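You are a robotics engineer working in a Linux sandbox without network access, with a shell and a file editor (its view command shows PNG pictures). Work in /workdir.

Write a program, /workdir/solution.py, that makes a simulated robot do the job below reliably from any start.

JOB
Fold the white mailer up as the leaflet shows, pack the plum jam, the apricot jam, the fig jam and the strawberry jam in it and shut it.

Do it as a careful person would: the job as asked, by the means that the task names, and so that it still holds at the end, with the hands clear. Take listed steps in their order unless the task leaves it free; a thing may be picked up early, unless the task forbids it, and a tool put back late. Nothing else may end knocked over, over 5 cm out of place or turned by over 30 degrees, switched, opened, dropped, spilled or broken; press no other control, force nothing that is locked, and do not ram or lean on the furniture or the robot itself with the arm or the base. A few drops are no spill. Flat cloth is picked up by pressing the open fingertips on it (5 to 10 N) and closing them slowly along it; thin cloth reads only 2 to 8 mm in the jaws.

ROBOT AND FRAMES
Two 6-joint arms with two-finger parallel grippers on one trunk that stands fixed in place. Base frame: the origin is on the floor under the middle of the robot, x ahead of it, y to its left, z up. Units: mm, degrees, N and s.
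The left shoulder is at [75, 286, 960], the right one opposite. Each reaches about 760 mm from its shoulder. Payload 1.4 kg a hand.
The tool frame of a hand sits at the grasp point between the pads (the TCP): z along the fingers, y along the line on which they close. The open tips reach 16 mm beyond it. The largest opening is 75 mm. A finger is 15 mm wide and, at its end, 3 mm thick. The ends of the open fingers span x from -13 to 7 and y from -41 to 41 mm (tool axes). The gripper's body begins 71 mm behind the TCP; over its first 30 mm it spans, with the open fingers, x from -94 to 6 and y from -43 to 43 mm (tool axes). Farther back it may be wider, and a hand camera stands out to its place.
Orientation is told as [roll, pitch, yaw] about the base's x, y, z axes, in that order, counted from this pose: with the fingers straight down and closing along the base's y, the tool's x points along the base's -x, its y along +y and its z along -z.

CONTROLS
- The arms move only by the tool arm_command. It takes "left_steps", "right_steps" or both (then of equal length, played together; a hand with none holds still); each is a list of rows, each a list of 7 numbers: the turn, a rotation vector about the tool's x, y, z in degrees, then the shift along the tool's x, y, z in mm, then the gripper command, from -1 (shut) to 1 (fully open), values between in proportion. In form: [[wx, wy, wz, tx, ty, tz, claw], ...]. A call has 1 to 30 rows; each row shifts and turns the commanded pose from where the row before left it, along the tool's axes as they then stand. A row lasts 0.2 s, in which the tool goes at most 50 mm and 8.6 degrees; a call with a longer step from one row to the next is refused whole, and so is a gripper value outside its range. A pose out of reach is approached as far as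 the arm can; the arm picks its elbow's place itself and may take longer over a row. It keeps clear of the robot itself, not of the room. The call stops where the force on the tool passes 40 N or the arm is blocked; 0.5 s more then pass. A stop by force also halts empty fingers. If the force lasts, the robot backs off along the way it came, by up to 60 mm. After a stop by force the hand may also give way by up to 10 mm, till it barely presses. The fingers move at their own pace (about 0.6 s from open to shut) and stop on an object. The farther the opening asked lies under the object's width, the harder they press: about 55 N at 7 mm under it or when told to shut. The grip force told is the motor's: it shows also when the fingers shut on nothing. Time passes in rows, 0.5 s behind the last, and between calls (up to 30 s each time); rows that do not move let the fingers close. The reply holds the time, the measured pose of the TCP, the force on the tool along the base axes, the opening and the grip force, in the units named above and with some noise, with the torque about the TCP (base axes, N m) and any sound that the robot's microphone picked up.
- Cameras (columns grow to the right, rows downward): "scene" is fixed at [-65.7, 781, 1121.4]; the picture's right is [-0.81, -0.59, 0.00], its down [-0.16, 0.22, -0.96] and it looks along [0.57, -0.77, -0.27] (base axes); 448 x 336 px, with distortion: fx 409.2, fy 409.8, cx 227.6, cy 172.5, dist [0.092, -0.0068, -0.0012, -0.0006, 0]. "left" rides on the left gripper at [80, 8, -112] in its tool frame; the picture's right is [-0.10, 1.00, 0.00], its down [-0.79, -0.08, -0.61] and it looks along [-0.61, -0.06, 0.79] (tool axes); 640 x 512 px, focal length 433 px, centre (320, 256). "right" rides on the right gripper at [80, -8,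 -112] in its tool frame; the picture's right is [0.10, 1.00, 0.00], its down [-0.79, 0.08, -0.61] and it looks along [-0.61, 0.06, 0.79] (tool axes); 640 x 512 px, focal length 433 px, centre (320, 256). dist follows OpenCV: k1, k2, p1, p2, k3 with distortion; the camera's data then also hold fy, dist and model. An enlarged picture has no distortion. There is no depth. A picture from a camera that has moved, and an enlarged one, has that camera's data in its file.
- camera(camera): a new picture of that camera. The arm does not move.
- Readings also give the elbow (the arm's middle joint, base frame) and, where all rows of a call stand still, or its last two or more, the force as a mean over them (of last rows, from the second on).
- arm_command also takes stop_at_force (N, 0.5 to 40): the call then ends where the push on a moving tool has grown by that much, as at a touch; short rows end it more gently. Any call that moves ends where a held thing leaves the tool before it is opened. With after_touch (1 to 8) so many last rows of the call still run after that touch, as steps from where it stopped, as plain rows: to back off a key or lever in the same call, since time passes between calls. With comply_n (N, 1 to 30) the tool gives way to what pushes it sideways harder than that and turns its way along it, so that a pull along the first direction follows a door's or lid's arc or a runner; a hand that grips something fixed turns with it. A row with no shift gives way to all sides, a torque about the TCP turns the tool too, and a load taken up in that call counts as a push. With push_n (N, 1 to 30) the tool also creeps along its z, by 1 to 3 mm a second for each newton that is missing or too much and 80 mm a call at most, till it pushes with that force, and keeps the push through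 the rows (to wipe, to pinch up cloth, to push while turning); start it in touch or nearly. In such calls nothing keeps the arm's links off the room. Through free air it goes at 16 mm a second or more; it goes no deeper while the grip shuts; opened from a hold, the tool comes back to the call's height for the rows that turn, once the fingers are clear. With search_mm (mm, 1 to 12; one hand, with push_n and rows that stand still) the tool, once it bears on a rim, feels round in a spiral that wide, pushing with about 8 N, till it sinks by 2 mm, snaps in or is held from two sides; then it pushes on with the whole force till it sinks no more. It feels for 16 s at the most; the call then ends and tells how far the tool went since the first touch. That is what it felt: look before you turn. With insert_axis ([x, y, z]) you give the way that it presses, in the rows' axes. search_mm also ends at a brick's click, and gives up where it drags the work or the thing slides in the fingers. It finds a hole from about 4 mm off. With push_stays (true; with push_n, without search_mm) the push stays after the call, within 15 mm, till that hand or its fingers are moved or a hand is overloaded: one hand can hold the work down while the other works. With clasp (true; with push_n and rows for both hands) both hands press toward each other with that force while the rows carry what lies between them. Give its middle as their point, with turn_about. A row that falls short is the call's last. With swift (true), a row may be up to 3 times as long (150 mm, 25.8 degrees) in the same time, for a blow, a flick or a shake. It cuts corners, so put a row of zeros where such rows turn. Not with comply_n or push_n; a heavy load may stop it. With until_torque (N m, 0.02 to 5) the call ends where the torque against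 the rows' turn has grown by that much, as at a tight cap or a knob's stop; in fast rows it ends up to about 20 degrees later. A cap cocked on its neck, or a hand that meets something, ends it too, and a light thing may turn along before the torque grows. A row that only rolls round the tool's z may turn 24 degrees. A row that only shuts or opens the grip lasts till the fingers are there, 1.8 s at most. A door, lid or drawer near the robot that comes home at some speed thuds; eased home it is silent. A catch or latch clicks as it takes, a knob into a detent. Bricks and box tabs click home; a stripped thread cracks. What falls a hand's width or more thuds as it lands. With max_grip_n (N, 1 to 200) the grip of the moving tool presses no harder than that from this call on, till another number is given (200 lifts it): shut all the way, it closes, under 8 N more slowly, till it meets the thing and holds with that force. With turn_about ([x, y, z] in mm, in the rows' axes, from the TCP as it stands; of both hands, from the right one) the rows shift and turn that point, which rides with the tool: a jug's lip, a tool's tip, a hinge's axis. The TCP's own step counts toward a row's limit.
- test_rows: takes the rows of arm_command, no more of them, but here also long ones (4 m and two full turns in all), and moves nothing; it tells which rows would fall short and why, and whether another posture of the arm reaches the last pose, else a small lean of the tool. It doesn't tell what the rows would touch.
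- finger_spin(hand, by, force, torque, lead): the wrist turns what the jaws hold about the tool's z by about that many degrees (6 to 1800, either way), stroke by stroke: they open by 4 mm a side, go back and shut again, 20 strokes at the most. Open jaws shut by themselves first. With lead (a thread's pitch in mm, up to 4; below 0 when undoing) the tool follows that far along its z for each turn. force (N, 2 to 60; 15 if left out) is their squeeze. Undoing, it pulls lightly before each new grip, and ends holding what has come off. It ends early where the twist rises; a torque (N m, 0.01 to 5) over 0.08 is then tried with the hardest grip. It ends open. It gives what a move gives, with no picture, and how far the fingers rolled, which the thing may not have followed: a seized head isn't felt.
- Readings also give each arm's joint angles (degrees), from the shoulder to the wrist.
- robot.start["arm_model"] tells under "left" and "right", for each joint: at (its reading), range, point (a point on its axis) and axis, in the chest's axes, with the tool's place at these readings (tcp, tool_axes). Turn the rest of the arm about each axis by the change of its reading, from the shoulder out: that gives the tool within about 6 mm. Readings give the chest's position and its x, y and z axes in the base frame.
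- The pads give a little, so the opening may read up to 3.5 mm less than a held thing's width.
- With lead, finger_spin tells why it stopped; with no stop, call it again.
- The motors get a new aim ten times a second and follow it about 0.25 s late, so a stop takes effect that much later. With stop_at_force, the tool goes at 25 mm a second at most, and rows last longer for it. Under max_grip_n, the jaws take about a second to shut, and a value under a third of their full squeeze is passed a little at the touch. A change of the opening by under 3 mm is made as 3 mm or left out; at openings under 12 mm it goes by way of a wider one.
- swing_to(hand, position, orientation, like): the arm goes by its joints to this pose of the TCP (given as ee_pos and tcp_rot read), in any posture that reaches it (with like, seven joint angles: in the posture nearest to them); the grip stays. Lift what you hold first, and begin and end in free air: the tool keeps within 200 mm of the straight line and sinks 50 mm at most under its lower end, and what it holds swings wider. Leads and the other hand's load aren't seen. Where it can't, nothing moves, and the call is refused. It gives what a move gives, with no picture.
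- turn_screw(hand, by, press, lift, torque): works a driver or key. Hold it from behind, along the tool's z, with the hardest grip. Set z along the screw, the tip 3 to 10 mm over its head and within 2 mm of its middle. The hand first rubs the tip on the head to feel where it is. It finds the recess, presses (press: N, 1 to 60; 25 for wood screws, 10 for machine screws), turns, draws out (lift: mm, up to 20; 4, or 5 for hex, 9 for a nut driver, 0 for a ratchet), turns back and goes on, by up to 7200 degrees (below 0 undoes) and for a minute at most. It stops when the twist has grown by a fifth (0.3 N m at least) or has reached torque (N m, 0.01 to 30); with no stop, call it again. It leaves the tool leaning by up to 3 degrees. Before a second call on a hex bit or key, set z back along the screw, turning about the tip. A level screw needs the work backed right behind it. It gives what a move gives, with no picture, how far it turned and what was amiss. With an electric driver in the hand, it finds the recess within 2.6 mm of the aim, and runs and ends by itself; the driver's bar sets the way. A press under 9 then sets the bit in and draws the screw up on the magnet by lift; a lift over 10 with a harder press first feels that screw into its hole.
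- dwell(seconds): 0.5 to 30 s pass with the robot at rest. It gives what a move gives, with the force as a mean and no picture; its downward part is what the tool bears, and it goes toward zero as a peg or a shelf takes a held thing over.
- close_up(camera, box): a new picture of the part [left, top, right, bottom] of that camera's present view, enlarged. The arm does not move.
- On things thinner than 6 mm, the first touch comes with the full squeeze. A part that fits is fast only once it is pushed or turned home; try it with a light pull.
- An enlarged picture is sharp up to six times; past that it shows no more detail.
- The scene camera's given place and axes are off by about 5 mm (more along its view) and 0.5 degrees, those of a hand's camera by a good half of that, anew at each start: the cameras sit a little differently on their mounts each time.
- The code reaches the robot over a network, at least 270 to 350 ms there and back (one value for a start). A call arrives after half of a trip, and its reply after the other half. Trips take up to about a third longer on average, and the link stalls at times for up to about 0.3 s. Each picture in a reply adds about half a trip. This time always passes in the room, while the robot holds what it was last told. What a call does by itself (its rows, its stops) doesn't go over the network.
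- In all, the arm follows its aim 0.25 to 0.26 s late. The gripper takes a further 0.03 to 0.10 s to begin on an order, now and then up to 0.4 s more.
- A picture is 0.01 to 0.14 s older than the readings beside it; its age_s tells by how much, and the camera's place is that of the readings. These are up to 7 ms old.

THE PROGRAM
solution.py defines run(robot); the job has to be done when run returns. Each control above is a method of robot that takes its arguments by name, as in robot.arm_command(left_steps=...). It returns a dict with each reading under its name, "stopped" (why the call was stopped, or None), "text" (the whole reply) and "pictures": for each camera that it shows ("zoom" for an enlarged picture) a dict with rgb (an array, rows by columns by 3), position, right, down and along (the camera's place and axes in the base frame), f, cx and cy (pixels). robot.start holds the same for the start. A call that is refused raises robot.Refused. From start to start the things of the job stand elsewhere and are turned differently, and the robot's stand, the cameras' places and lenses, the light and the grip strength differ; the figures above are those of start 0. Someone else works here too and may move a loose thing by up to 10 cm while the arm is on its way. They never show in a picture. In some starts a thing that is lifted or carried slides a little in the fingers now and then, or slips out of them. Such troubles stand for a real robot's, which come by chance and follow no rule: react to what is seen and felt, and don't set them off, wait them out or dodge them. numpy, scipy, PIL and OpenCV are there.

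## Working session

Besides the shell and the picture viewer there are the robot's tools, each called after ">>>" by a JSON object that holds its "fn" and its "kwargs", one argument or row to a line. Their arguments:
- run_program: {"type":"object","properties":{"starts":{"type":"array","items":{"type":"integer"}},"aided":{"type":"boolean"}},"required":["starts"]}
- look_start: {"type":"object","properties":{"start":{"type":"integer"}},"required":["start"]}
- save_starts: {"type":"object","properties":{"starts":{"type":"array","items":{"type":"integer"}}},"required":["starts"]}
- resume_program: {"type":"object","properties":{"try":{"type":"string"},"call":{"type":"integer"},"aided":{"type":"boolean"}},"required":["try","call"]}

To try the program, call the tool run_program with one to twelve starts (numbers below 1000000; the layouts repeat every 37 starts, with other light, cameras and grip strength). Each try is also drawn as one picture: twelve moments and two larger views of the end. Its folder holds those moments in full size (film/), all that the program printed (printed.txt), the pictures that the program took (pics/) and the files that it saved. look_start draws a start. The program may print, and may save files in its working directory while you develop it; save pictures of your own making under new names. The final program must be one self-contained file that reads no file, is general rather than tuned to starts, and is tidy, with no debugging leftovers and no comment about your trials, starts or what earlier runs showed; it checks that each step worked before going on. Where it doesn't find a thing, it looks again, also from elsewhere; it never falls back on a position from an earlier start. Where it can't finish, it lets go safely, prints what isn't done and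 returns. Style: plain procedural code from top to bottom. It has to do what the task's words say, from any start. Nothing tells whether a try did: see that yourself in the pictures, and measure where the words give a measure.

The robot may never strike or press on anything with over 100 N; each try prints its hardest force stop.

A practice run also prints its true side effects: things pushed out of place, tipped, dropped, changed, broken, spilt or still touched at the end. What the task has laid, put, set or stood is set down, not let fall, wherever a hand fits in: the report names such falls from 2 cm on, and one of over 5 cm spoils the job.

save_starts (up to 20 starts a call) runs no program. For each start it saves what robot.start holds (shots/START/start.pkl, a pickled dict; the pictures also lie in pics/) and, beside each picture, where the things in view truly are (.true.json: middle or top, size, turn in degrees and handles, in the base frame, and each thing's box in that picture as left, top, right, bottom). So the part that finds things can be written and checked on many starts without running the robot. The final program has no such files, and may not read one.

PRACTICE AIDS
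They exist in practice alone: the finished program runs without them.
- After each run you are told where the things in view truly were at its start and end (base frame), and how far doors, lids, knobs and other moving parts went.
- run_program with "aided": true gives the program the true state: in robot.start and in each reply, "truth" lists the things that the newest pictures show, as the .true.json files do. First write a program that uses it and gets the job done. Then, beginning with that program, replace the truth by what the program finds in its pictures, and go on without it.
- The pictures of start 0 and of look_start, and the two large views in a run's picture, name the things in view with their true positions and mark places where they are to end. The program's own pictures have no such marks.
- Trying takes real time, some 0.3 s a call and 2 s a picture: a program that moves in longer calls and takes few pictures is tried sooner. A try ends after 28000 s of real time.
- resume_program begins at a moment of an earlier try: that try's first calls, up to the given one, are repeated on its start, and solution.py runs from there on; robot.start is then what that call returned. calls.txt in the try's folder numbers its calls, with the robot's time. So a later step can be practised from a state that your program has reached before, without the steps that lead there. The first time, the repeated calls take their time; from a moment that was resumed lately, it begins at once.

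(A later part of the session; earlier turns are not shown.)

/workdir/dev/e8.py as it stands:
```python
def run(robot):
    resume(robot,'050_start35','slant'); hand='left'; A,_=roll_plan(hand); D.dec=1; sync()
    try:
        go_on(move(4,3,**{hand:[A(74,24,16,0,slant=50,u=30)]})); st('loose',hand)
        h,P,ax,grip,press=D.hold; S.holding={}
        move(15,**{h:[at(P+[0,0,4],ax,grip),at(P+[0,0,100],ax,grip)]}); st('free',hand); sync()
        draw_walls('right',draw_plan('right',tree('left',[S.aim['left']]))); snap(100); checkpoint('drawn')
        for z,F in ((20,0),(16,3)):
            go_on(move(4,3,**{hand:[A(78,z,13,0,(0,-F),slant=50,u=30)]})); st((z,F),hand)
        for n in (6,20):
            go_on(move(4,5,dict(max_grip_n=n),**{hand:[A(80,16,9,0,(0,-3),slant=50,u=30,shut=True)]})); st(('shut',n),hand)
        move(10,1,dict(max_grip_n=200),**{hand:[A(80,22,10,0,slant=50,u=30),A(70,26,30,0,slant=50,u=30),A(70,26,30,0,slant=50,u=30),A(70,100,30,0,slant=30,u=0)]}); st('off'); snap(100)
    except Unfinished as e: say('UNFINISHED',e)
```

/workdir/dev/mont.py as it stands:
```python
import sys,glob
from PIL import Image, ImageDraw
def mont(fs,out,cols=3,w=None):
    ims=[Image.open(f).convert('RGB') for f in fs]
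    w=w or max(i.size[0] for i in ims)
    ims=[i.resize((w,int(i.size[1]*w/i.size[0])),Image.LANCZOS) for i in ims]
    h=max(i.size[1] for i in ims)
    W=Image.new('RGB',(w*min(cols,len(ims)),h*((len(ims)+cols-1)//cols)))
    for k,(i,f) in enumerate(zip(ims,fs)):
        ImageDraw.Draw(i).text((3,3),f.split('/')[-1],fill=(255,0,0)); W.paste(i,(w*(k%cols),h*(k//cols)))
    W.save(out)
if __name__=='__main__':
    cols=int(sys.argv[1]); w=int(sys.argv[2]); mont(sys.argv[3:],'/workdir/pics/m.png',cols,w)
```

```bash
cd /workdir; ls; ls src dev; wc -l src/* dev/s.py dev/h.py dev/e8.py; cat dev/s.py
```

```text
__pycache__
dev
pics
runs
shots
solution.py
src
start0
summ.py
dev:
base.py
bf.py
bf2.py
cal1.py
cal2.py
cal3.py
card.py
comp.py
dry.py
e1.py
e10.py
e2.py
e3.py
e4.py
e5.py
e6.py
e7.py
e8.py
e9.py
h.py
kin.py
kinfit.py
last.sh
lay.py
mk.sh
mont.py
off.py
rect.py
s.py
s_old.py
vfit.py
vis0.py
x.py

src:
a_geo.py
b_card.py
c_est.py
d_move.py
e_find.py
  109 src/a_geo.py
   89 src/b_card.py
  285 src/c_est.py
  152 src/d_move.py
   38 src/e_find.py
  193 dev/s.py
  152 dev/h.py
   13 dev/e8.py
 1031 total
def sin(a): return np.sin(np.radians(a))
def cos(a): return np.cos(np.radians(a))
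def go_on(ok):
    if not ok: raise Unfinished('stopped')
def room(hand,a,others=None):
    v=hand_points(hand,a.p,a.R,a.grip); rest=np.vstack([v['body'],v['cam'],v['arm']]); P=np.vstack([v['finger'],v['body'],v['cam']])
    r=min(card_gap(rest)[0],rest[:,2].min()-TABLE-5,np.maximum(P[:,0]-130,P[:,2]-900).min())
    r=min(r,obstacle_gap(np.vstack([P,v['arm']])))
    if others is not None: r=min(r,others.query(np.vstack([P,v['arm']]),distance_upper_bound=99)[0].min()-25)
    return r
def tree(hand,path): return cKDTree(np.vstack([np.vstack(list(hand_points(hand,a.p,a.R,a.grip).values())) for a in path]))
def easiest(hand, options, path, others=None):
    """Of (cost, option) pairs the one whose way points the arm reaches best."""
    ranked=sorted(((min(min(margin(hand, p.p, p.R) for p in path(o)), 14) - c,k) for k,(c,o) in enumerate(options)),reverse=True)
    best=(-1e9,)
    for sc,k in ranked:
        if sc<=best[0]: break
        r=min(room(hand,a,others) for a in path(options[k][1]))
        best=max(best,(sc+min(r-10,0),k,r))
    o=options[best[1]][1]
    say('   easiest',o,'margin',round(min(margin(hand, p.p, p.R) for p in path(o))),'room',round(best[2]))
    return o
def rise(hand, height=90):
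    a=S.aim[hand]
    move(**{hand:[aim((a.p+[0,0,max(0,TABLE+height-a.p[2])],a.R),a.grip)]})
FLAPS={('wing',1):((186,76.7),90,51.8),('wing',-1):((186,-76.7),-90,51.8),'tuck':((231,0),0,56),'front':((-57.5,-30),180,62.5),
       ('inner',1):((0,158),90,58),('inner',-1):((0,-158),-90,58)}
def jaws(name,keys,hand='left'):
    crease,out,depth=FLAPS[name]; w=heading(out)
    def point(option,inside,t,grip,z=0,press=0,shut=False,share=1):
        flip,slant=option; c=np.array([*crease,CARD+z+4*abs(sin(slant))])
        if name=='tuck': c[1]=-30*flip
        a=at(c-inside*w,rot(t*heading(out-90))@rot(slant*w)@tool_axes(out+90*flip),grip,flip,[0,0,-press],shut); a.off*=share
        return a
    option=easiest(hand,[(abs(sl)/6,(f,sl)) for f in (1,-1) for sl in range(-35,36,5)],lambda o:[point(o,*k) for k in keys])
    say(nm(name),'option',option)
    return lambda *a,**k: point(option,*a,**k)
def see(hand,spread=(4,4,1.5)):
    doubt(BOX,spread); return fit_view(look(hand))
def lift_flat(name,tilt,hand='left'):
    R=FLAPS[name][2]; J=jaws(name,[(7,-6,75),(7,-6,75,70),(7,tilt,R),(7,tilt,75,8)],hand); g0=R+5
    for n,(bias,press) in enumerate(((-2.6,16),(-4,16),(-1.5,16),(-5,18),(-3,22))):
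        go(hand,J(65-R,-6,75,70)); see(hand); a=0; s=7
        ok=move(12,0,dict(max_grip_n=9),**{hand:[J(65-R,-6,75,20),J(65-R,-6,75,5),J(65-R,-6,75,3.5,4,share=-1),J(s,-6,g0,3,4,share=-1),J(s,-6,g0,3,4,share=-1),
            J(s,bias,g0,-1,press,share=.4),J(s,bias,g0,-1,press,share=.4)]}); st('down',hand)
        g=gap(hand)
        Q=lambda a,f=press: J(s,bias+a,np.hypot(g-R+1+(R-1)*cos(a),(R-1)*sin(a)),0,f,True)
        ok=ok and move(10,**{hand:[Q(a) for a in (0,0,.7,1.5,2.2,3,4,6,9,14)]}); say('  try',bias,press,g,gap(hand)); st('13',hand)
        ok=ok and gap(hand)>R-5 and S.reading[hand+'_finger_force']>3; a=13
        if ok:
            s+=gap(hand)-g; g=gap(hand)
            ok=move(10,2,dict(max_grip_n=12),**{hand:[Q(a,20) for a in np.linspace(16,tilt-bias,8)]}); st('top',hand); a=tilt-bias
            ok=ok and gap(hand)>Q(a).grip-10
        g=gap(hand)
        move(10,1,dict(max_grip_n=200),**{hand:[J(s,bias+a,g,3),J(s,bias+a,min(g+14,75),4),J(s,bias+a,75,8),J(s-4,a/2,75,30),J(s-4,0,75,50)]}); sync(); st('off')
        if ok: return
    raise Unfinished('no lift')
def fold_over(name,tilt,hand='left',press=26):
    R=FLAPS[name][2]; a0=fold(name)
    s=69-R*cos(a0); h=R*sin(a0); J=jaws(name,[(s,-1,75),(s,-1,75,h+40),(s,tilt,50),(s,tilt,8)])
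    go(hand,J(s,-1,75,h+40)); see(hand)
    path=[]
    for a in np.arange(a0+2,170,4):
        d=np.array([s+R*cos(a),R*sin(a)]); g=np.sqrt(d@d-h*h); t=np.degrees(np.arctan2(d[1],d[0])-np.arctan2(h,g))
        if t>tilt: break
        path.append(J(s,t,g-4,0,20))
    go_on(move(12,0,dict(max_grip_n=10),**{hand:[J(s,-1,75,15),J(s,-1,75,-2),J(s,1,75,0,18),J(s,1,66,0,18),J(s,1,66,0,18)]+path})); st(f'tilted {a:.0f} {g:.0f}',hand)
    go_on(move(10,3,dict(max_grip_n=200),**{hand:[J(s,tilt,g,0,press) for g in np.linspace(g-6,7,12)]})); st('closed',hand)
    go_on(move(10,1,**{hand:[J(s,tilt,30,0,10),J(s,tilt-15,60,0,4),J(s,20,75,4),J(s,0,75,70)]})); sync(); st('off')

def drag(name,target,hand='left'):
    """by a standing flap"""
    crease,out,R=FLAPS[name]; w=heading(out)
    start=S.x[BOX].copy(); delta=np.array(target)-start; delta[2]=wrapped(delta[2])
    def path(option,z=0,grip=2,shut=True):
        pts=[]
        for share in np.linspace(0,1,int(abs(delta[2])/8)+2):
            S.x[BOX]=start+delta*share
            pts.append(at([*crease,22+z],rot(option[1]*w)@tool_axes(out+90*option[0]),grip,shut=shut))
        S.x[BOX]=start
        return pts
    option=easiest(hand,[(abs(sl)/6,(f,sl)) for f in (1,-1) for sl in range(-35,36,5)],lambda o:path(o)+path(o,70)); say('drag',option)
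    go(hand,path(option,70,50,False)[0]); see(hand); start=S.x[BOX].copy(); delta=np.array(target)-start; delta[2]=wrapped(delta[2])
    go_on(move(15,**{hand:[path(option,0,50,False)[0]]}))
    go_on(move(15,5,dict(max_grip_n=30),**{hand:[path(option)[0]]})); st('grip',hand)
    go_on(move(12,2,**{hand:path(option,2)})); st('dragged',hand)
    move(15,1,dict(max_grip_n=200),**{hand:[path(option,0,2,False)[-1],path(option,0,40,False)[-1],path(option,0,40,False)[-1],path(option,70,50,False)[-1]]}); S.x[BOX]=start+delta; sync(); st('off')

def press_over(name,peak,hand='left',press=24):
    R=FLAPS[name][2]; a0=fold(name); s=min(R+6,68-R*cos(a0)); J=jaws(name,[(s,0,75),(s,0,75,R+25),(s,25,s),(s,42,32)])
    go(hand,J(s,0,75,R+25)); see(hand)
    go_on(move(12,**{hand:[J(s,0,75,15),J(s,0,75,-2),J(s,3,75,0,16)]})); st(f'down {s:.0f}',hand)
    path=[J(s,12,s+8,0,18),J(s,25,s+2,0,20)]
    for a in np.linspace(125,peak,9):
        r=np.interp(a,[125,170],[0.6*s,R-11]); d=np.array([s+r*cos(a)+2*sin(a),r*sin(a)-2*cos(a)-1.4])
        path.append(J(s,np.degrees(np.arctan2(d[1],d[0])),np.hypot(*d)-1,0,press,False,0 if a>140 else 1))
    go_on(move(10,**{hand:path[:5]})); st('half',hand)
    go_on(move(10,4,**{hand:path[5:]})); st('peak',hand)
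    go_on(move(14,**{hand:[J(s,30,35,0,14),J(s,25,s,0,6),J(s,8,75,2),J(s-5,0,75,R+25)]})); sync(); st('off')
def hold(hand,spots,avoid,press=20,grip=0,side=(0,0),options=None):
    """options: (cost, (spot, yaw, toward, lean))"""
    point=lambda o,z=0,F=(0,0,0): at([*o[0],CARD+z],tool_axes(*o[1:]),grip,0,F)
    az=outward(hand,world([*spots[0],0]))-S.x[BOX[2]]
    options=options or [(l/5+abs(dy)/30+abs(dt)/30+k*2,(sp,round(az+dy),round(az+dt),l)) for k,sp in enumerate(spots) for dy in range(-90,91,30) for dt in range(-60,61,20) for l in (10,20,30,40)]
    o=easiest(hand,options,lambda o:[point(o),point(o,90)],tree('left' if hand=='right' else 'right',avoid))
    go(hand,point(o,100))
    go_on(move(15,**{hand:[point(o,12),point(o,-2),point(o,0,[*side,-press])]})); st('hold',hand)
    S.holding={hand:S.aim[hand]}; D.hold=(hand,np.array([*o[0],CARD]),tool_axes(*o[1:]),grip,press)
def bear(side):
    hand,P,ax,grip,press=D.hold
    return at(P,ax,grip,0,[*side,-press])
def unhold():
    hand,P,ax,grip,press=D.hold; S.holding={}
    move(15,**{hand:[at(P+[0,0,4],ax,grip),at(P+[0,0,100],ax,grip)]}); aside(hand)
def aside(hand):
    s=SIDE[hand]; go(hand,aim((np.array([300,380*s,950]) if s>0 else np.array([330,-130,950]),tool_axes(0 if s>0 else 30)),40))
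def back_wall():
    W=('wing',1)
    def G(sl,b,e,w=45,r=28,g=2,shut=True,F=(0,0)): return on(W,{'back':b,'lid':e-b,W:w},[182,76.7+r,0],rot([0,0,sl])@tool_axes(0,-90,90),g,shut=shut,force=[F[0],0,F[1]])
    w0=fold(W)
    sl=easiest('left',[(abs(sl-10)/6,sl) for sl in range(-10,41,5)],lambda sl:[G(sl,0,0,w0,80),G(sl,0,0,w0),G(sl,0,0),G(sl,60,35),G(sl,160,32),G(sl,82,22,w0,80)]); say('slant',sl)
    go('left',G(sl,0,0,w0,100,40,False)); see('left')
    hold('right',[(-23,8)],[S.aim['left']],22,70,options=[((l-30)/4,((-23,8),0,0,l)) for l in (30,34,38,42)])
    go_on(move(15,left=[G(sl,0,0,w0,28,40,False)]))
    go_on(move(10,3,left=[G(sl,0,0,w0)])); st('grip','left')
    for P in ([(0,0,0,0),(10,10,0,1),(20,20,0,1),(30,26,-1,1),(45,33,-3,1),(60,35,-5,0)],[(75,35,-7,-2),(90,33,-8,-4),(105,32,-9,-6),(120,32,-8,-8)],[(135,32,-6,-10),(148,34,-4,-12),(160,36,-2,-15)]):
        go_on(move(12,left=[G(sl,b,e,F=F) for b,e,*F in P],right=[bear((-P[-1][2],0))])); st(P[-1],'left')
    S.robot.dwell(seconds=10); st('held','left')
    move(12,left=[G(sl,b,e) for b,e in [(150,36),(135,36),(120,34),(100,26)]]+[G(sl,86,18,w0)],right=[bear((0,0))]); st('back','left')
    move(12,2,left=[G(sl,86,18,w0,28,40,False),G(sl,86,18,w0,28,40,False),G(sl,86,18,w0,95,40,False)]); dry(back=86,lid=-68,beL=-37,beR=-37); sync(); st('off','left')
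    unhold()
def ear_plan(hand,k):
    s=SIDE[hand]; wall='back' if k>0 else 'front'; name=(wall+' ear',int(s))
    def point(o,du,dv,g,low=0,F=(0,0),up=0):
        flip,yaw,roll,lean=o; z=33-21*low; u0=57.5+z*np.tan(np.radians(90-fold(wall)))
        return at([k*(u0+du),s*(84.8+dv),z+up],rot([0,12*k*low,0])@tool_axes(90*s*flip+yaw,-90*s+yaw,lean-(16 if flip>0 else 2)*low)@rot(roll*UP),g,int(k*s*flip),[k*F[0],s*F[1],0])
    back=max(52*sin(-fold(name)),0)+14
    options=[(abs(y)/4+abs(r)/4+abs(l-44)/3,(f,y,r,l)) for f in (1,-1) for y in range(-15,16,5) for r in (-10,-5,0,5,10) for l in (36,40,44,48)]
    keys=lambda o:[point(o,back,60,15,1,up=50),point(o,back,26,15,1),point(o,-20,28,40,1),point(o,-33,2,54),point(o,-26,-22,44),point(o,-9,-22,10),point(o,-30,60,54,up=20)]
    o=easiest(hand,options,keys)
    return name,back,(lambda *a,**k: point(o,*a,**k)),keys(o)
def ear(hand,name,back,A,keys):
    go(hand,A(-30,60,54,up=70)); see(hand)
    go_on(move(15,**{hand:[A(back,60,15,1,up=70),A(back,55,15,1,up=20),A(back,26,15,1)]})); st('behind',hand)
    arc=lambda a,r,g,f,low=0: A(-r*sin(a)+3*cos(a),r*cos(a)+2*sin(a),g,low,(-f*cos(a),-f*sin(a)))
    go_on(move(10,**{hand:[A(8,32,20,1,(-3,0))]+[arc(a,35,g,3,1) for a,g in ((15,28),(30,36),(45,44))]})); st(45,hand)
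    go_on(move(10,**{hand:[arc(a,33,g,3+a/40,low) for a,g,low in ((60,50,.6),(75,54,.25),(90,54,0))]})); st(90,hand)
    go_on(move(8,**{hand:[arc(a,33,g,3+a/30) for a,g in ((105,51),(120,45),(133,38))]})); st(133,hand)
    go_on(move(6,3,**{hand:[A(-20,-22,25,0,(0,-5)),A(-14,-22,17,0,(0,-3)),A(-9,-22,11,0,(0,-2))]})); st('pinch',hand)
    move(10,**{hand:[A(-22,-22,36),arc(120,33,50,0),arc(90,33,54,0),arc(65,36,54,0),A(-30,60,54,up=20),A(-30,60,54,up=70)]}); dry(**{nm(name):88}); sync(); st('off')
def ears(hand):
    s=SIDE[hand]; other='right' if s>0 else 'left'
    aside(hand)
    plans=[ear_plan(hand,k) for k in (-1,1)]
    hold(other,[(-8,-70*s),(-8,-45*s)],plans[0][3]+plans[1][3],20,0)
    for p in plans: ear(hand,*p)
    aside(hand); unhold()

def roll_plan(hand):
    s=SIDE[hand]
    def point(o,v,z,g,lean,F=(0,0),finger=-1,shut=False,slant=None,u=None):
        flip=o[0]; slant=o[1] if slant is None else slant*flip; u=o[2] if u is None else u*flip
        axes=rot([-s*lean,0,0])@rot([0,-slant,0])@tool_axes(90-90*flip)
        return at([u,s*v,z+4*abs(sin(slant))*(z<10)],axes,g,int(finger*s*flip),[0,s*F[0],F[1]],shut)
    options=[(abs(sl-15*f)/5+abs(u)/10,(f,sl,u)) for f in (1,) for sl in range(-35,36,5) for u in (-20,-10,0,10)]
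    keys=lambda o:[point(o,228,4,0,50),point(o,195,4,0,50),point(o,92,100,0,50),point(o,56,80,50,40),point(o,52,52,42,18),point(o,80,28,10,0),point(o,70,100,30,0)]
    o=easiest(hand,options,keys); D.o=o
    return (lambda *a,**k: point(o,*a,**k)),keys(o)
def roll_over(hand):
    s=SIDE[hand]; other='right' if s>0 else 'left'
    aside(hand); A,keys=roll_plan(hand)
    hold(other,[(-8,-70*s),(-8,-45*s)] if fold(('outer',int(-s)))<45 else [(-8,-55*s),(-8,-35*s)],keys[2:]+[A(80,14,10,0,slant=50,u=30)],18,0)
    go(hand,A(170,110,60,35)); see(hand)
    go_on(move(15,2,**{hand:[A(228,40,0,50),A(232,12,0,50),A(232,3,0,50),A(232,0,0,50,(0,-5))]})); st('touch',hand)
    p,R=true_pose(hand); z=(p+TIP*R[:,2])[2]-TABLE
    go_on(move(12,**{hand:[A(232,z+10,0,50),A(215,z+6,0,50),A(195,z+7,0,50)]})); st('under',hand)
    go_on(move(12,**{hand:[A(88.2+100*cos(a),100*sin(a),0,50,(-sin(a),cos(a))) for a in (12,20,30,45,60,75,88)]})); st('up',hand)
    for part in ([(70,90,40,48,(-2,-1)),(56,80,50,40,(-2,-2))],[(50,68,48,30,(-2,-3))],[(52,52,42,18,(-2,-3))],[(60,38,33,10,(-2,-2))],[(70,30,21,5,(-2,-1))]):
        go_on(move(8,**{hand:[A(*k) for k in part]})); st(part[-1][:2],hand)
    return A
def draw_plan(hand,others):
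    s=SIDE[hand]
    def point(o,g,z=0,F=0):
        yaw,lean=o
        return at([0,s*65,61+z],tool_axes(90*s+yaw,-90*s+yaw,lean),g,0,[0,0,-F])
    o=easiest(hand,[(abs(y)/3+abs(l-44)/2,(y,l)) for y in range(-20,21,5) for l in (36,40,44,48)],lambda o:[point(o,64,40),point(o,64),point(o,40,-4)],others)
    return lambda *a: point(o,*a)
def draw_walls(hand,H):
    go(hand,H(64,50)); see(hand)
    go_on(move(10,**{hand:[H(64,10),H(64,0,3)]})); st('on ears',hand)
    go_on(move(4,2,**{hand:[H(58,-2,4),H(52,-3,5),H(46,-3,6),H(40,-3,6)]})); st('drawn',hand)
    go_on(move(4,2,**{hand:[H(40,-3,12)]})); st('held',hand)
    S.holding={hand:S.aim[hand]}
```

```bash
cd /workdir; cat dev/e8.py; cat dev/h.py; cat dev/last.sh dev/mk.sh
```

```text
def run(robot):
    resume(robot,'050_start35','slant'); hand='left'; A,_=roll_plan(hand); D.dec=1; sync()
    try:
        go_on(move(4,3,**{hand:[A(74,24,16,0,slant=50,u=30)]})); st('loose',hand)
        h,P,ax,grip,press=D.hold; S.holding={}
        move(15,**{h:[at(P+[0,0,4],ax,grip),at(P+[0,0,100],ax,grip)]}); st('free',hand); sync()
        draw_walls('right',draw_plan('right',tree('left',[S.aim['left']]))); snap(100); checkpoint('drawn')
        for z,F in ((20,0),(16,3)):
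            go_on(move(4,3,**{hand:[A(78,z,13,0,(0,-F),slant=50,u=30)]})); st((z,F),hand)
        for n in (6,20):
            go_on(move(4,5,dict(max_grip_n=n),**{hand:[A(80,16,9,0,(0,-3),slant=50,u=30,shut=True)]})); st(('shut',n),hand)
        move(10,1,dict(max_grip_n=200),**{hand:[A(80,22,10,0,slant=50,u=30),A(70,26,30,0,slant=50,u=30),A(70,26,30,0,slant=50,u=30),A(70,100,30,0,slant=30,u=0)]}); st('off'); snap(100)
    except Unfinished as e: say('UNFINISHED',e)
# ---- dev harness
import pickle, time
np.set_printoptions(precision=1,suppress=True,linewidth=220)
LOG=open('log.txt','w')
D=SimpleNamespace(n=0,T={},views=0,ref=None,verbose=True)
def say(*a): print(*a,file=LOG,flush=True)
SHORT={'front wall':'front','back wall':'back','lid':'lid','tuck flap':'tuck'}
for _n,_s in (('left',1),('right',-1)):
    for _a,_b in (('outer wall','outer'),('wall top','top'),('inner wall','inner'),('front ear','front ear'),('back ear','back ear'),('lid wing','wing')): SHORT[f'{_n} {_a}']=(_b,_s)
def nm(k): return k if isinstance(k,str) else ''.join(w[0] for w in k[0].split())+'.LR'[k[1]]
def tfolds(): return {SHORT[n[13:]]:t['now'] for n,t in D.T.items() if 'now' in t and n[13:] in SHORT}
def tbox():
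    m=D.T.get('white mailer')
    return None if m is None else np.array([*m['centre'][:2],m['yaw']+90])
def tstate():
    m=D.T.get('white mailer')
    if m is None: return ''
    return ' '.join(f'{nm(k)}={v:.{getattr(D,"dec",0)}f}'+('' if 'white mailer '+[a for a,b in SHORT.items() if b==k][0] in D.fresh else '?') for k,v in tfolds().items() if abs(v)>1.5)+f" B{tbox()}"+(f" tilt{m['tilt']} z{m['centre'][2]}" if m['tilt'] else '')
def local(p):
    o,A=box_frame(S.x); return (p-o)@A
class Spy:
    def __init__(s,r): s.r=r; s.Refused=getattr(r,'Refused',Exception); s.start=r.start; s.eat(r.start)
    def eat(s,r):
        if 'truth' in r: D.fresh={t['name'] for t in r['truth']}
        for t in r.get('truth',[]): D.T[t['name']]=t
    def __getattr__(s,k):
        def f(**a):
            r=getattr(s.r,k)(**a); D.n+=1; s.eat(r)
            for l in r['text'].split('\n'):
                if k=='arm_command' and l.strip() and not l.startswith(('left_','right_','chest','clock')) and 'joints allow' not in l and 'stops so far' not in l: say('   !!',D.n,l[:260],*([r['left_contact_force'],r['right_contact_force']] if 'limit' in l else []))
            return r
        return f
def st(tag='',*hands):
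    o=[]
    for h in hands:
        p,R=true_pose(h); a=S.aim[h]; A=box_frame(S.x)[1]
        o+=[h[0],local(p+TIP*R[:,2]),'e',(p+TIP*R[:,2]-a.p-TIP*a.R[:,2])@A,'F',np.array(S.reading[h+'_contact_force'])@A,'g',gap(h),round(S.reading[h+'_finger_force'])]
    say(D.n,tag,*o,tstate())
def snap(size=110,at=(0,0,50)):
    print('snap',file=open('snaps.txt','a'))
    p=S.robot.start['pictures']['scene'] if 'scene' in S.robot.start.get('pictures',{}) else D.scene
    D.scene={k:v for k,v in p.items() if k!='rgb'}
    d=world(at)-p['position']; u=p['cx']+p['f']*(d@p['right'])/(d@p['along']); v=p['cy']+p['f']*(d@p['down'])/(d@p['along'])
    h=size*p['f']/(d@p['along'])
    S.robot.close_up(camera='scene',box=[int(max(0,u-h*4/3)),int(max(0,v-h)),int(min(448,u+h*4/3)),int(min(336,v+h))])
def checkpoint(name):
    pickle.dump(({k:v for k,v in vars(S).items() if k!='robot'},vars(D)),open(f'cp_{name}.pkl','wb')); say('== checkpoint',name,'call',D.n)
def resume(robot,tr,name):
    a,b=pickle.load(open(f'/workdir/runs/{tr}/cp_{name}.pkl','rb'))
    vars(S).update(a); vars(D).update(b); S.robot=Spy(robot)
    if not hasattr(S,'holding'): S.holding={}
    if not hasattr(S,'reckoned'): S.reckoned={h:True for h in SIDE}
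    for a in S.aim.values(): a.off=getattr(a,'off',0.); a.shut=getattr(a,'shut',False)
def sync():
    """box pose and folds from the truth, relative to the moment of the first call"""
    if D.ref is None: D.ref=S.x[BOX]-tbox()
    S.x[BOX]=tbox()+D.ref; doubt(BOX,[1,1,.5])
    for k,v in tfolds().items(): expect(FOLD[k],v,1)
_look=look
def look(hand):
    v=_look(hand); D.views+=1
    pickle.dump((dict(vars(v),bright=None,warm=None,clear=None),S.x,S.P,tbox(),tfolds(),D.T),open(f'v{D.n:03d}.pkl','wb'))
    return v
_fit_view=fit_view
def fit_view(view,*a,**k):
    p0=true_pose(view.hand)[0]; b0=S.x[BOX].copy(); l0=local(p0)
    r=_fit_view(view,*a,**k)
    if r>.25 and D.ref is not None: D.ref=S.x[BOX]-tbox()
    if D.verbose: say(D.n,'fit',view.hand[0],round(r,2),'hand in box moved',local(true_pose(view.hand)[0])-l0,'box',S.x[BOX],'true',tbox())
    return r
from scipy.spatial import cKDTree
def _boxpts(lo,hi,d=9):
    g=np.stack(np.meshgrid(*[np.linspace(a,b,int((b-a)/d)+2) for a,b in zip(lo,hi)],indexing='ij'),-1).reshape(-1,3)
    return g[np.any((g==lo)|(g==hi),1)]
def _tube(a,b,r,d=12):
    a,b=np.array(a,float),np.array(b,float); L=np.linalg.norm(b-a); e=(b-a)/L; n=np.cross(e,[.3,.5,.8]); n/=np.linalg.norm(n); m=np.cross(e,n)
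    return np.array([a+e*t+r*(n*np.cos(f)+m*np.sin(f)) for t in np.linspace(0,L,int(L/d)+2) for f in np.arange(0,6.28,d/r)])
_zs=np.arange(16,-67,-4.)
_back=np.interp(_zs,[-66,-51,-37,-11,16],[-85,-58,-42,-23,-4]); _th=np.interp(_zs,[-66,-51,-37,-11,16],[24,23.5,17,6.3,2.5])
FPTS=np.array([(x,y,z) for z,b,t in zip(_zs,_back,_th) for x in np.linspace(b,6,int((6-b)/7)+2) for y in (0,t)])
BPTS=np.vstack([_boxpts([-94,-43,-95],[6,43,-66]),_boxpts([-70,-60,-92],[-15,60,-72]),_tube([-44,0,-95],[-44,0,-200],30)])
def hand_points(h,p,R,g):
    s=SIDE[h]; q=joints_for(h,p,R)[0]; P=chain(h,q)[2]
    f=np.vstack([(FPTS+[0,g/2,0])*[1,k,1] for k in (1,-1)])
    cam=np.vstack([_boxpts([64,8*s-14,-128],[96,8*s+14,-96]),_tube([-15,0,-140],[70,8*s,-120],7)])
    return dict(finger=p+f@R.T,body=p+BPTS@R.T,cam=p+cam@R.T,arm=np.vstack([_tube(P[4],P[3],36,20),_tube(P[3],P[2],32,20)]))
def card_gap(pts,skip=()):
    best=(99,None); poses=panel_poses(S.x)
    for k,(name,R,t) in enumerate(zip(PANELS,*poses)):
        if name in skip: continue
        l=(pts-t)@R; c=np.int32(np.clip((l[:,:2]+[130.25,230.25])*2,0,[859,919]))
        m=RASTER[c[:,1],c[:,0]]==k
        if m.any(): best=min(best,(np.abs(l[m,2]).min()-1.4,nm(name)),key=lambda a:a[0])
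    return best
def obstacle_gap(P):
    r=99
    for n,t in D.T.items():
        if n.endswith(' jam') and 'goal' not in n and abs(local(np.array(t['centre']))[1])>100: r=min(r,np.maximum(np.linalg.norm(P[:,:2]-t['centre'][:2],axis=1)-23,P[:,2]-822).min()-8)
        if n=='jam tray': r=min(r,np.maximum(np.abs((P-t['centre'])@rot(t['yaw']*UP))[:,:2].max(axis=1)-90,P[:,2]-783).min())
    return r
def clearances(aims):
    H={h:hand_points(h,a.p,a.R,a.grip) for h,a in aims.items()}; out={}
    A={h:np.vstack(list(v.values())) for h,v in H.items()}
    out['hands']=cKDTree(A['left']).query(A['right'],distance_upper_bound=99)[0].min()
    for h,v in H.items():
        for part in ('body','cam','arm'):
            d,n=card_gap(v[part]); out[f'{h[0]} {part}-{n}']=d
            out[f'{h[0]} {part}-table']=v[part][:,2].min()-TABLE
        P=np.vstack([v['finger'],v['body'],v['cam']])
        out[f'{h[0]} tray']=obstacle_gap(P)
        out[f'{h[0]} stand']=np.maximum(P[:,0]-130,P[:,2]-900).min()
    return out
_move=move
def move(step=30.0,rest=1,options=None,carrying=False,**ways):
    F={h:between(h,w,step) for h,w in ways.items()}; n=max(map(len,F.values())); worst={}
    for i in range(n):
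        for k,v in clearances({h:F[h][min(i,len(F[h])-1)] if h in F else S.aim[h] for h in SIDE}).items(): worst[k]=min(worst.get(k,99),v)
    bad={k:round(float(v)) for k,v in worst.items() if v<(12 if k=='hands' else 5)}
    if bad: say('   near',D.n+1,bad)
    for h,w in F.items():
        a=min(w,key=lambda a:margin(h,a.p,a.R))
        if margin(h,a.p,a.R)<3: say('   margin',h,a.p,joints_for(h,a.p,a.R))
    if worst['hands']<4: raise RuntimeError('hands')
    return _move(step,rest,options,carrying,**ways)
def best_holder(h,spots,path,z=2,grip=0,n=5,cap=30):
    """holder postures (mailer frame) ranked by clearance from the worker's path"""
    o='left' if h=='right' else 'right'
    W=cKDTree(np.vstack([np.vstack(list(hand_points(o,a.p,a.R,a.grip).values())) for a in path]))
    out=[]
    for sp in spots:
      az=outward(h,world([*sp,0]))-S.x[BOX[2]]
      for dy in range(-120,121,15):
        for dt in range(-60,61,15):
          for lean in (0,10,20,30,40,50):
            yaw,tw=round((az+dy)/5)*5,round((az+dt)/5)*5
            a=at([*sp[:2],sp[2] if len(sp)>2 else z],tool_axes(yaw,tw,lean),grip); m=margin(h,a.p,a.R)
            if m<12 or (lean==0 and dt): continue
            v=hand_points(h,a.p,a.R,grip); rest=np.vstack([v['body'],v['cam']])
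            d=min(99,W.query(np.vstack(list(v.values()))[::2],distance_upper_bound=99)[0].min())
            c=min(rest[:,2].min()-TABLE-15,card_gap(rest)[0],np.maximum(rest[:,0]-130,rest[:,2]-900).min())
            out.append((min(d,c,cap)-lean/10-abs(dt)/30,sp,yaw,tw,lean,round(d),round(c),round(m)))
    for r in sorted(out,reverse=True)[:n]: say('holder',r[1:])

def dry(**k):
    for n in FOLD:
        if nm(n) in k: S.x[FOLD[n]]=k[nm(n)]
def zoom(hand,target,size):
    print('snap',file=open('snaps.txt','a'))
    v=look(hand)
    if v is None: return
    c=camera_pose(S.x,v); u=project(v,c,world(target)); h=size*v.f/np.linalg.norm(world(target)-c[0])
    S.robot.close_up(camera=hand,box=[int(max(0,u[0]-h*1.25)),int(max(0,u[1]-h)),int(min(640,u[0]+h*1.25)),int(min(512,u[1]+h))])
#!/bin/bash
# last.sh [cols w hide-regex]: log of the newest run, montage of its own close-ups
cd /workdir; R=$(ls -dt runs/* | head -1); echo $R; sed -E "s/ (${3:-none})=-?[0-9.]+\??//g; s/hand in box moved//" $R/log.txt | cut -c1-280; tail -3 $R/printed.txt | cut -c1-200
N=$(grep -c '^snap' $R/snaps.txt 2>/dev/null); [ "${N:-0}" -gt 0 ] && python3 dev/mont.py ${1:-4} ${2:-400} $(ls $R/pics/*zoom*.png | tail -$N)
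#!/bin/bash
cd /workdir; cat src/[a-y]_*.py dev/h.py "$@" > solution.py; python3 -m py_compile solution.py
```

>>> {"fn": "resume_program", "kwargs": {
  "try": "050_start35",
  "call": 263,
  "aided": true
}}

```text
start 35: the program ran to its end; ended at 828 s after 15 calls; force stops 0; side effects: jam box right back ear is still touched; picture: runs/055_start35/film.png
truly, at the start (base frame, mm): white mailer middle [388.0, 149.0, 771.0], turned -86.0 degrees; plum jam middle [497.0, -108.0, 799.0], turned -120.0 degrees; white mailer inside top [392.0, 149.0, 773.0], turned -86.0 degrees; apricot jam middle [443.0, -167.0, 799.0], turned -144.0 degrees; fig jam middle [502.0, -221.0, 799.0], turned -120.0 degrees; strawberry jam middle [556.0, -162.0, 799.0], turned -144.0 degrees; white mailer front wall middle [300.0, 142.0, 771.0], turned to 0.0 degrees (shut 90.0, open 0.0); white mailer right front ear middle [309.0, 32.0, 771.0], turned to -0.0 degrees (shut 90.0, open 0.0); white mailer right inner wall middle [402.0, -40.0, 771.0], turned to 0.0 degrees (shut 90.0, open 0.0); white mailer right wall top middle [400.0, -6.0, 771.0], turned to 0.0 degrees (shut 90.0, open 0.0); white mailer right outer wall middle [397.0, 29.0, 771.0], turned to -0.0 degrees (shut 90.0, open 0.0); jam tray middle [499.0, -164.0, 776.0], turned -132.0 degrees; white mailer left front ear middle [293.0, 252.0, 771.0], turned to -0.0 degrees (shut 90.0, open 0.0); white mailer left outer wall middle [379.0, 268.0, 771.0], turned to -0.0 degrees (shut 90.0, open 0.0); white mailer back wall middle [477.0, 155.0, 771.0], turned to -0.0 degrees (shut 90.0, open 0.0); white mailer right back ear middle [484.0, 45.0, 771.0], turned to 0.0 degrees (shut 90.0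, open 0.0)
truly, at the end (base frame, mm): white mailer middle [401.0, 163.0, 771.0], turned -93.0 degrees; plum jam middle [461.0, -115.0, 799.0], turned -120.0 degrees; white mailer inside top [405.0, 163.0, 773.0], turned -93.0 degrees; apricot jam middle [443.0, -167.0, 799.0], turned -144.0 degrees; strawberry jam middle [556.0, -162.0, 799.0], turned -144.0 degrees; white mailer right back ear middle [429.0, 68.0, 801.0], turned to 71.6 degrees (shut 90.0, open 0.0); white mailer left wall top middle [405.0, 257.0, 837.0], turned to 43.2 degrees (shut 90.0, open 0.0); white mailer right front ear middle [361.0, 79.0, 805.0], turned to 88.3 degrees (shut 90.0, open 0.0); white mailer left inner wall middle [404.0, 227.0, 826.0], turned to 80.0 degrees (shut 90.0, open 0.0); white mailer right outer wall middle [395.0, 43.0, 772.0], turned to 0.2 degrees (shut 90.0, open 0.0); white mailer left outer wall middle [405.0, 255.0, 803.0], turned to 82.6 degrees (shut 90.0, open 0.0); white mailer left front ear middle [369.0, 250.0, 805.0], turned to 88.1 degrees (shut 90.0, open 0.0); white mailer back wall middle [457.0, 160.0, 803.0], turned to 91.7 degrees (shut 90.0, open 0.0); white mailer right lid wing middle [502.0, 82.0, 870.0], turned to 91.8 degrees (shut 90.0, open 0.0); white mailer right wall top middle [394.0, 8.0, 772.0], turned to 0.0 degrees (shut 90.0, open 0.0); white mailer front wall middle [339.0, 166.0, 802.0], turned to 82.4 degrees (shut 90.0, open 0.0)
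truly, parts that move: white mailer front wall turns from 90 (shut) to 0 (open) degrees: 0 at the start, 0 to 82.4 on the way, 82.4 at the end; white mailer right front ear turns from 90 (shut) to 0 (open) degrees: -0 at the start, -0 to 90.9 on the way, 88.3 at the end; white mailer right inner wall turns from 90 (shut) to 0 (open) degrees: 0 at the start, 0 to 20.9 on the way, 20.9 at the end; white mailer right wall top turns from 90 (shut) to 0 (open) degrees: 0 at the start, 0 to 0 on the way, 0 at the end; white mailer right outer wall turns from 90 (shut) to 0 (open) degrees: -0 at the start, -0 to 0.8 on the way, 0.2 at the end; white mailer left front ear turns from 90 (shut) to 0 (open) degrees: -0 at the start, -0 to 89.9 on the way, 88.1 at the end; white mailer left outer wall turns from 90 (shut) to 0 (open) degrees: -0 at the start, -0 to 90.4 on the way, 82.6 at the end; white mailer back wall turns from 90 (shut) to 0 (open) degrees: -0 at the start, -0 to 91.7 on the way, 91.7 at the end
```

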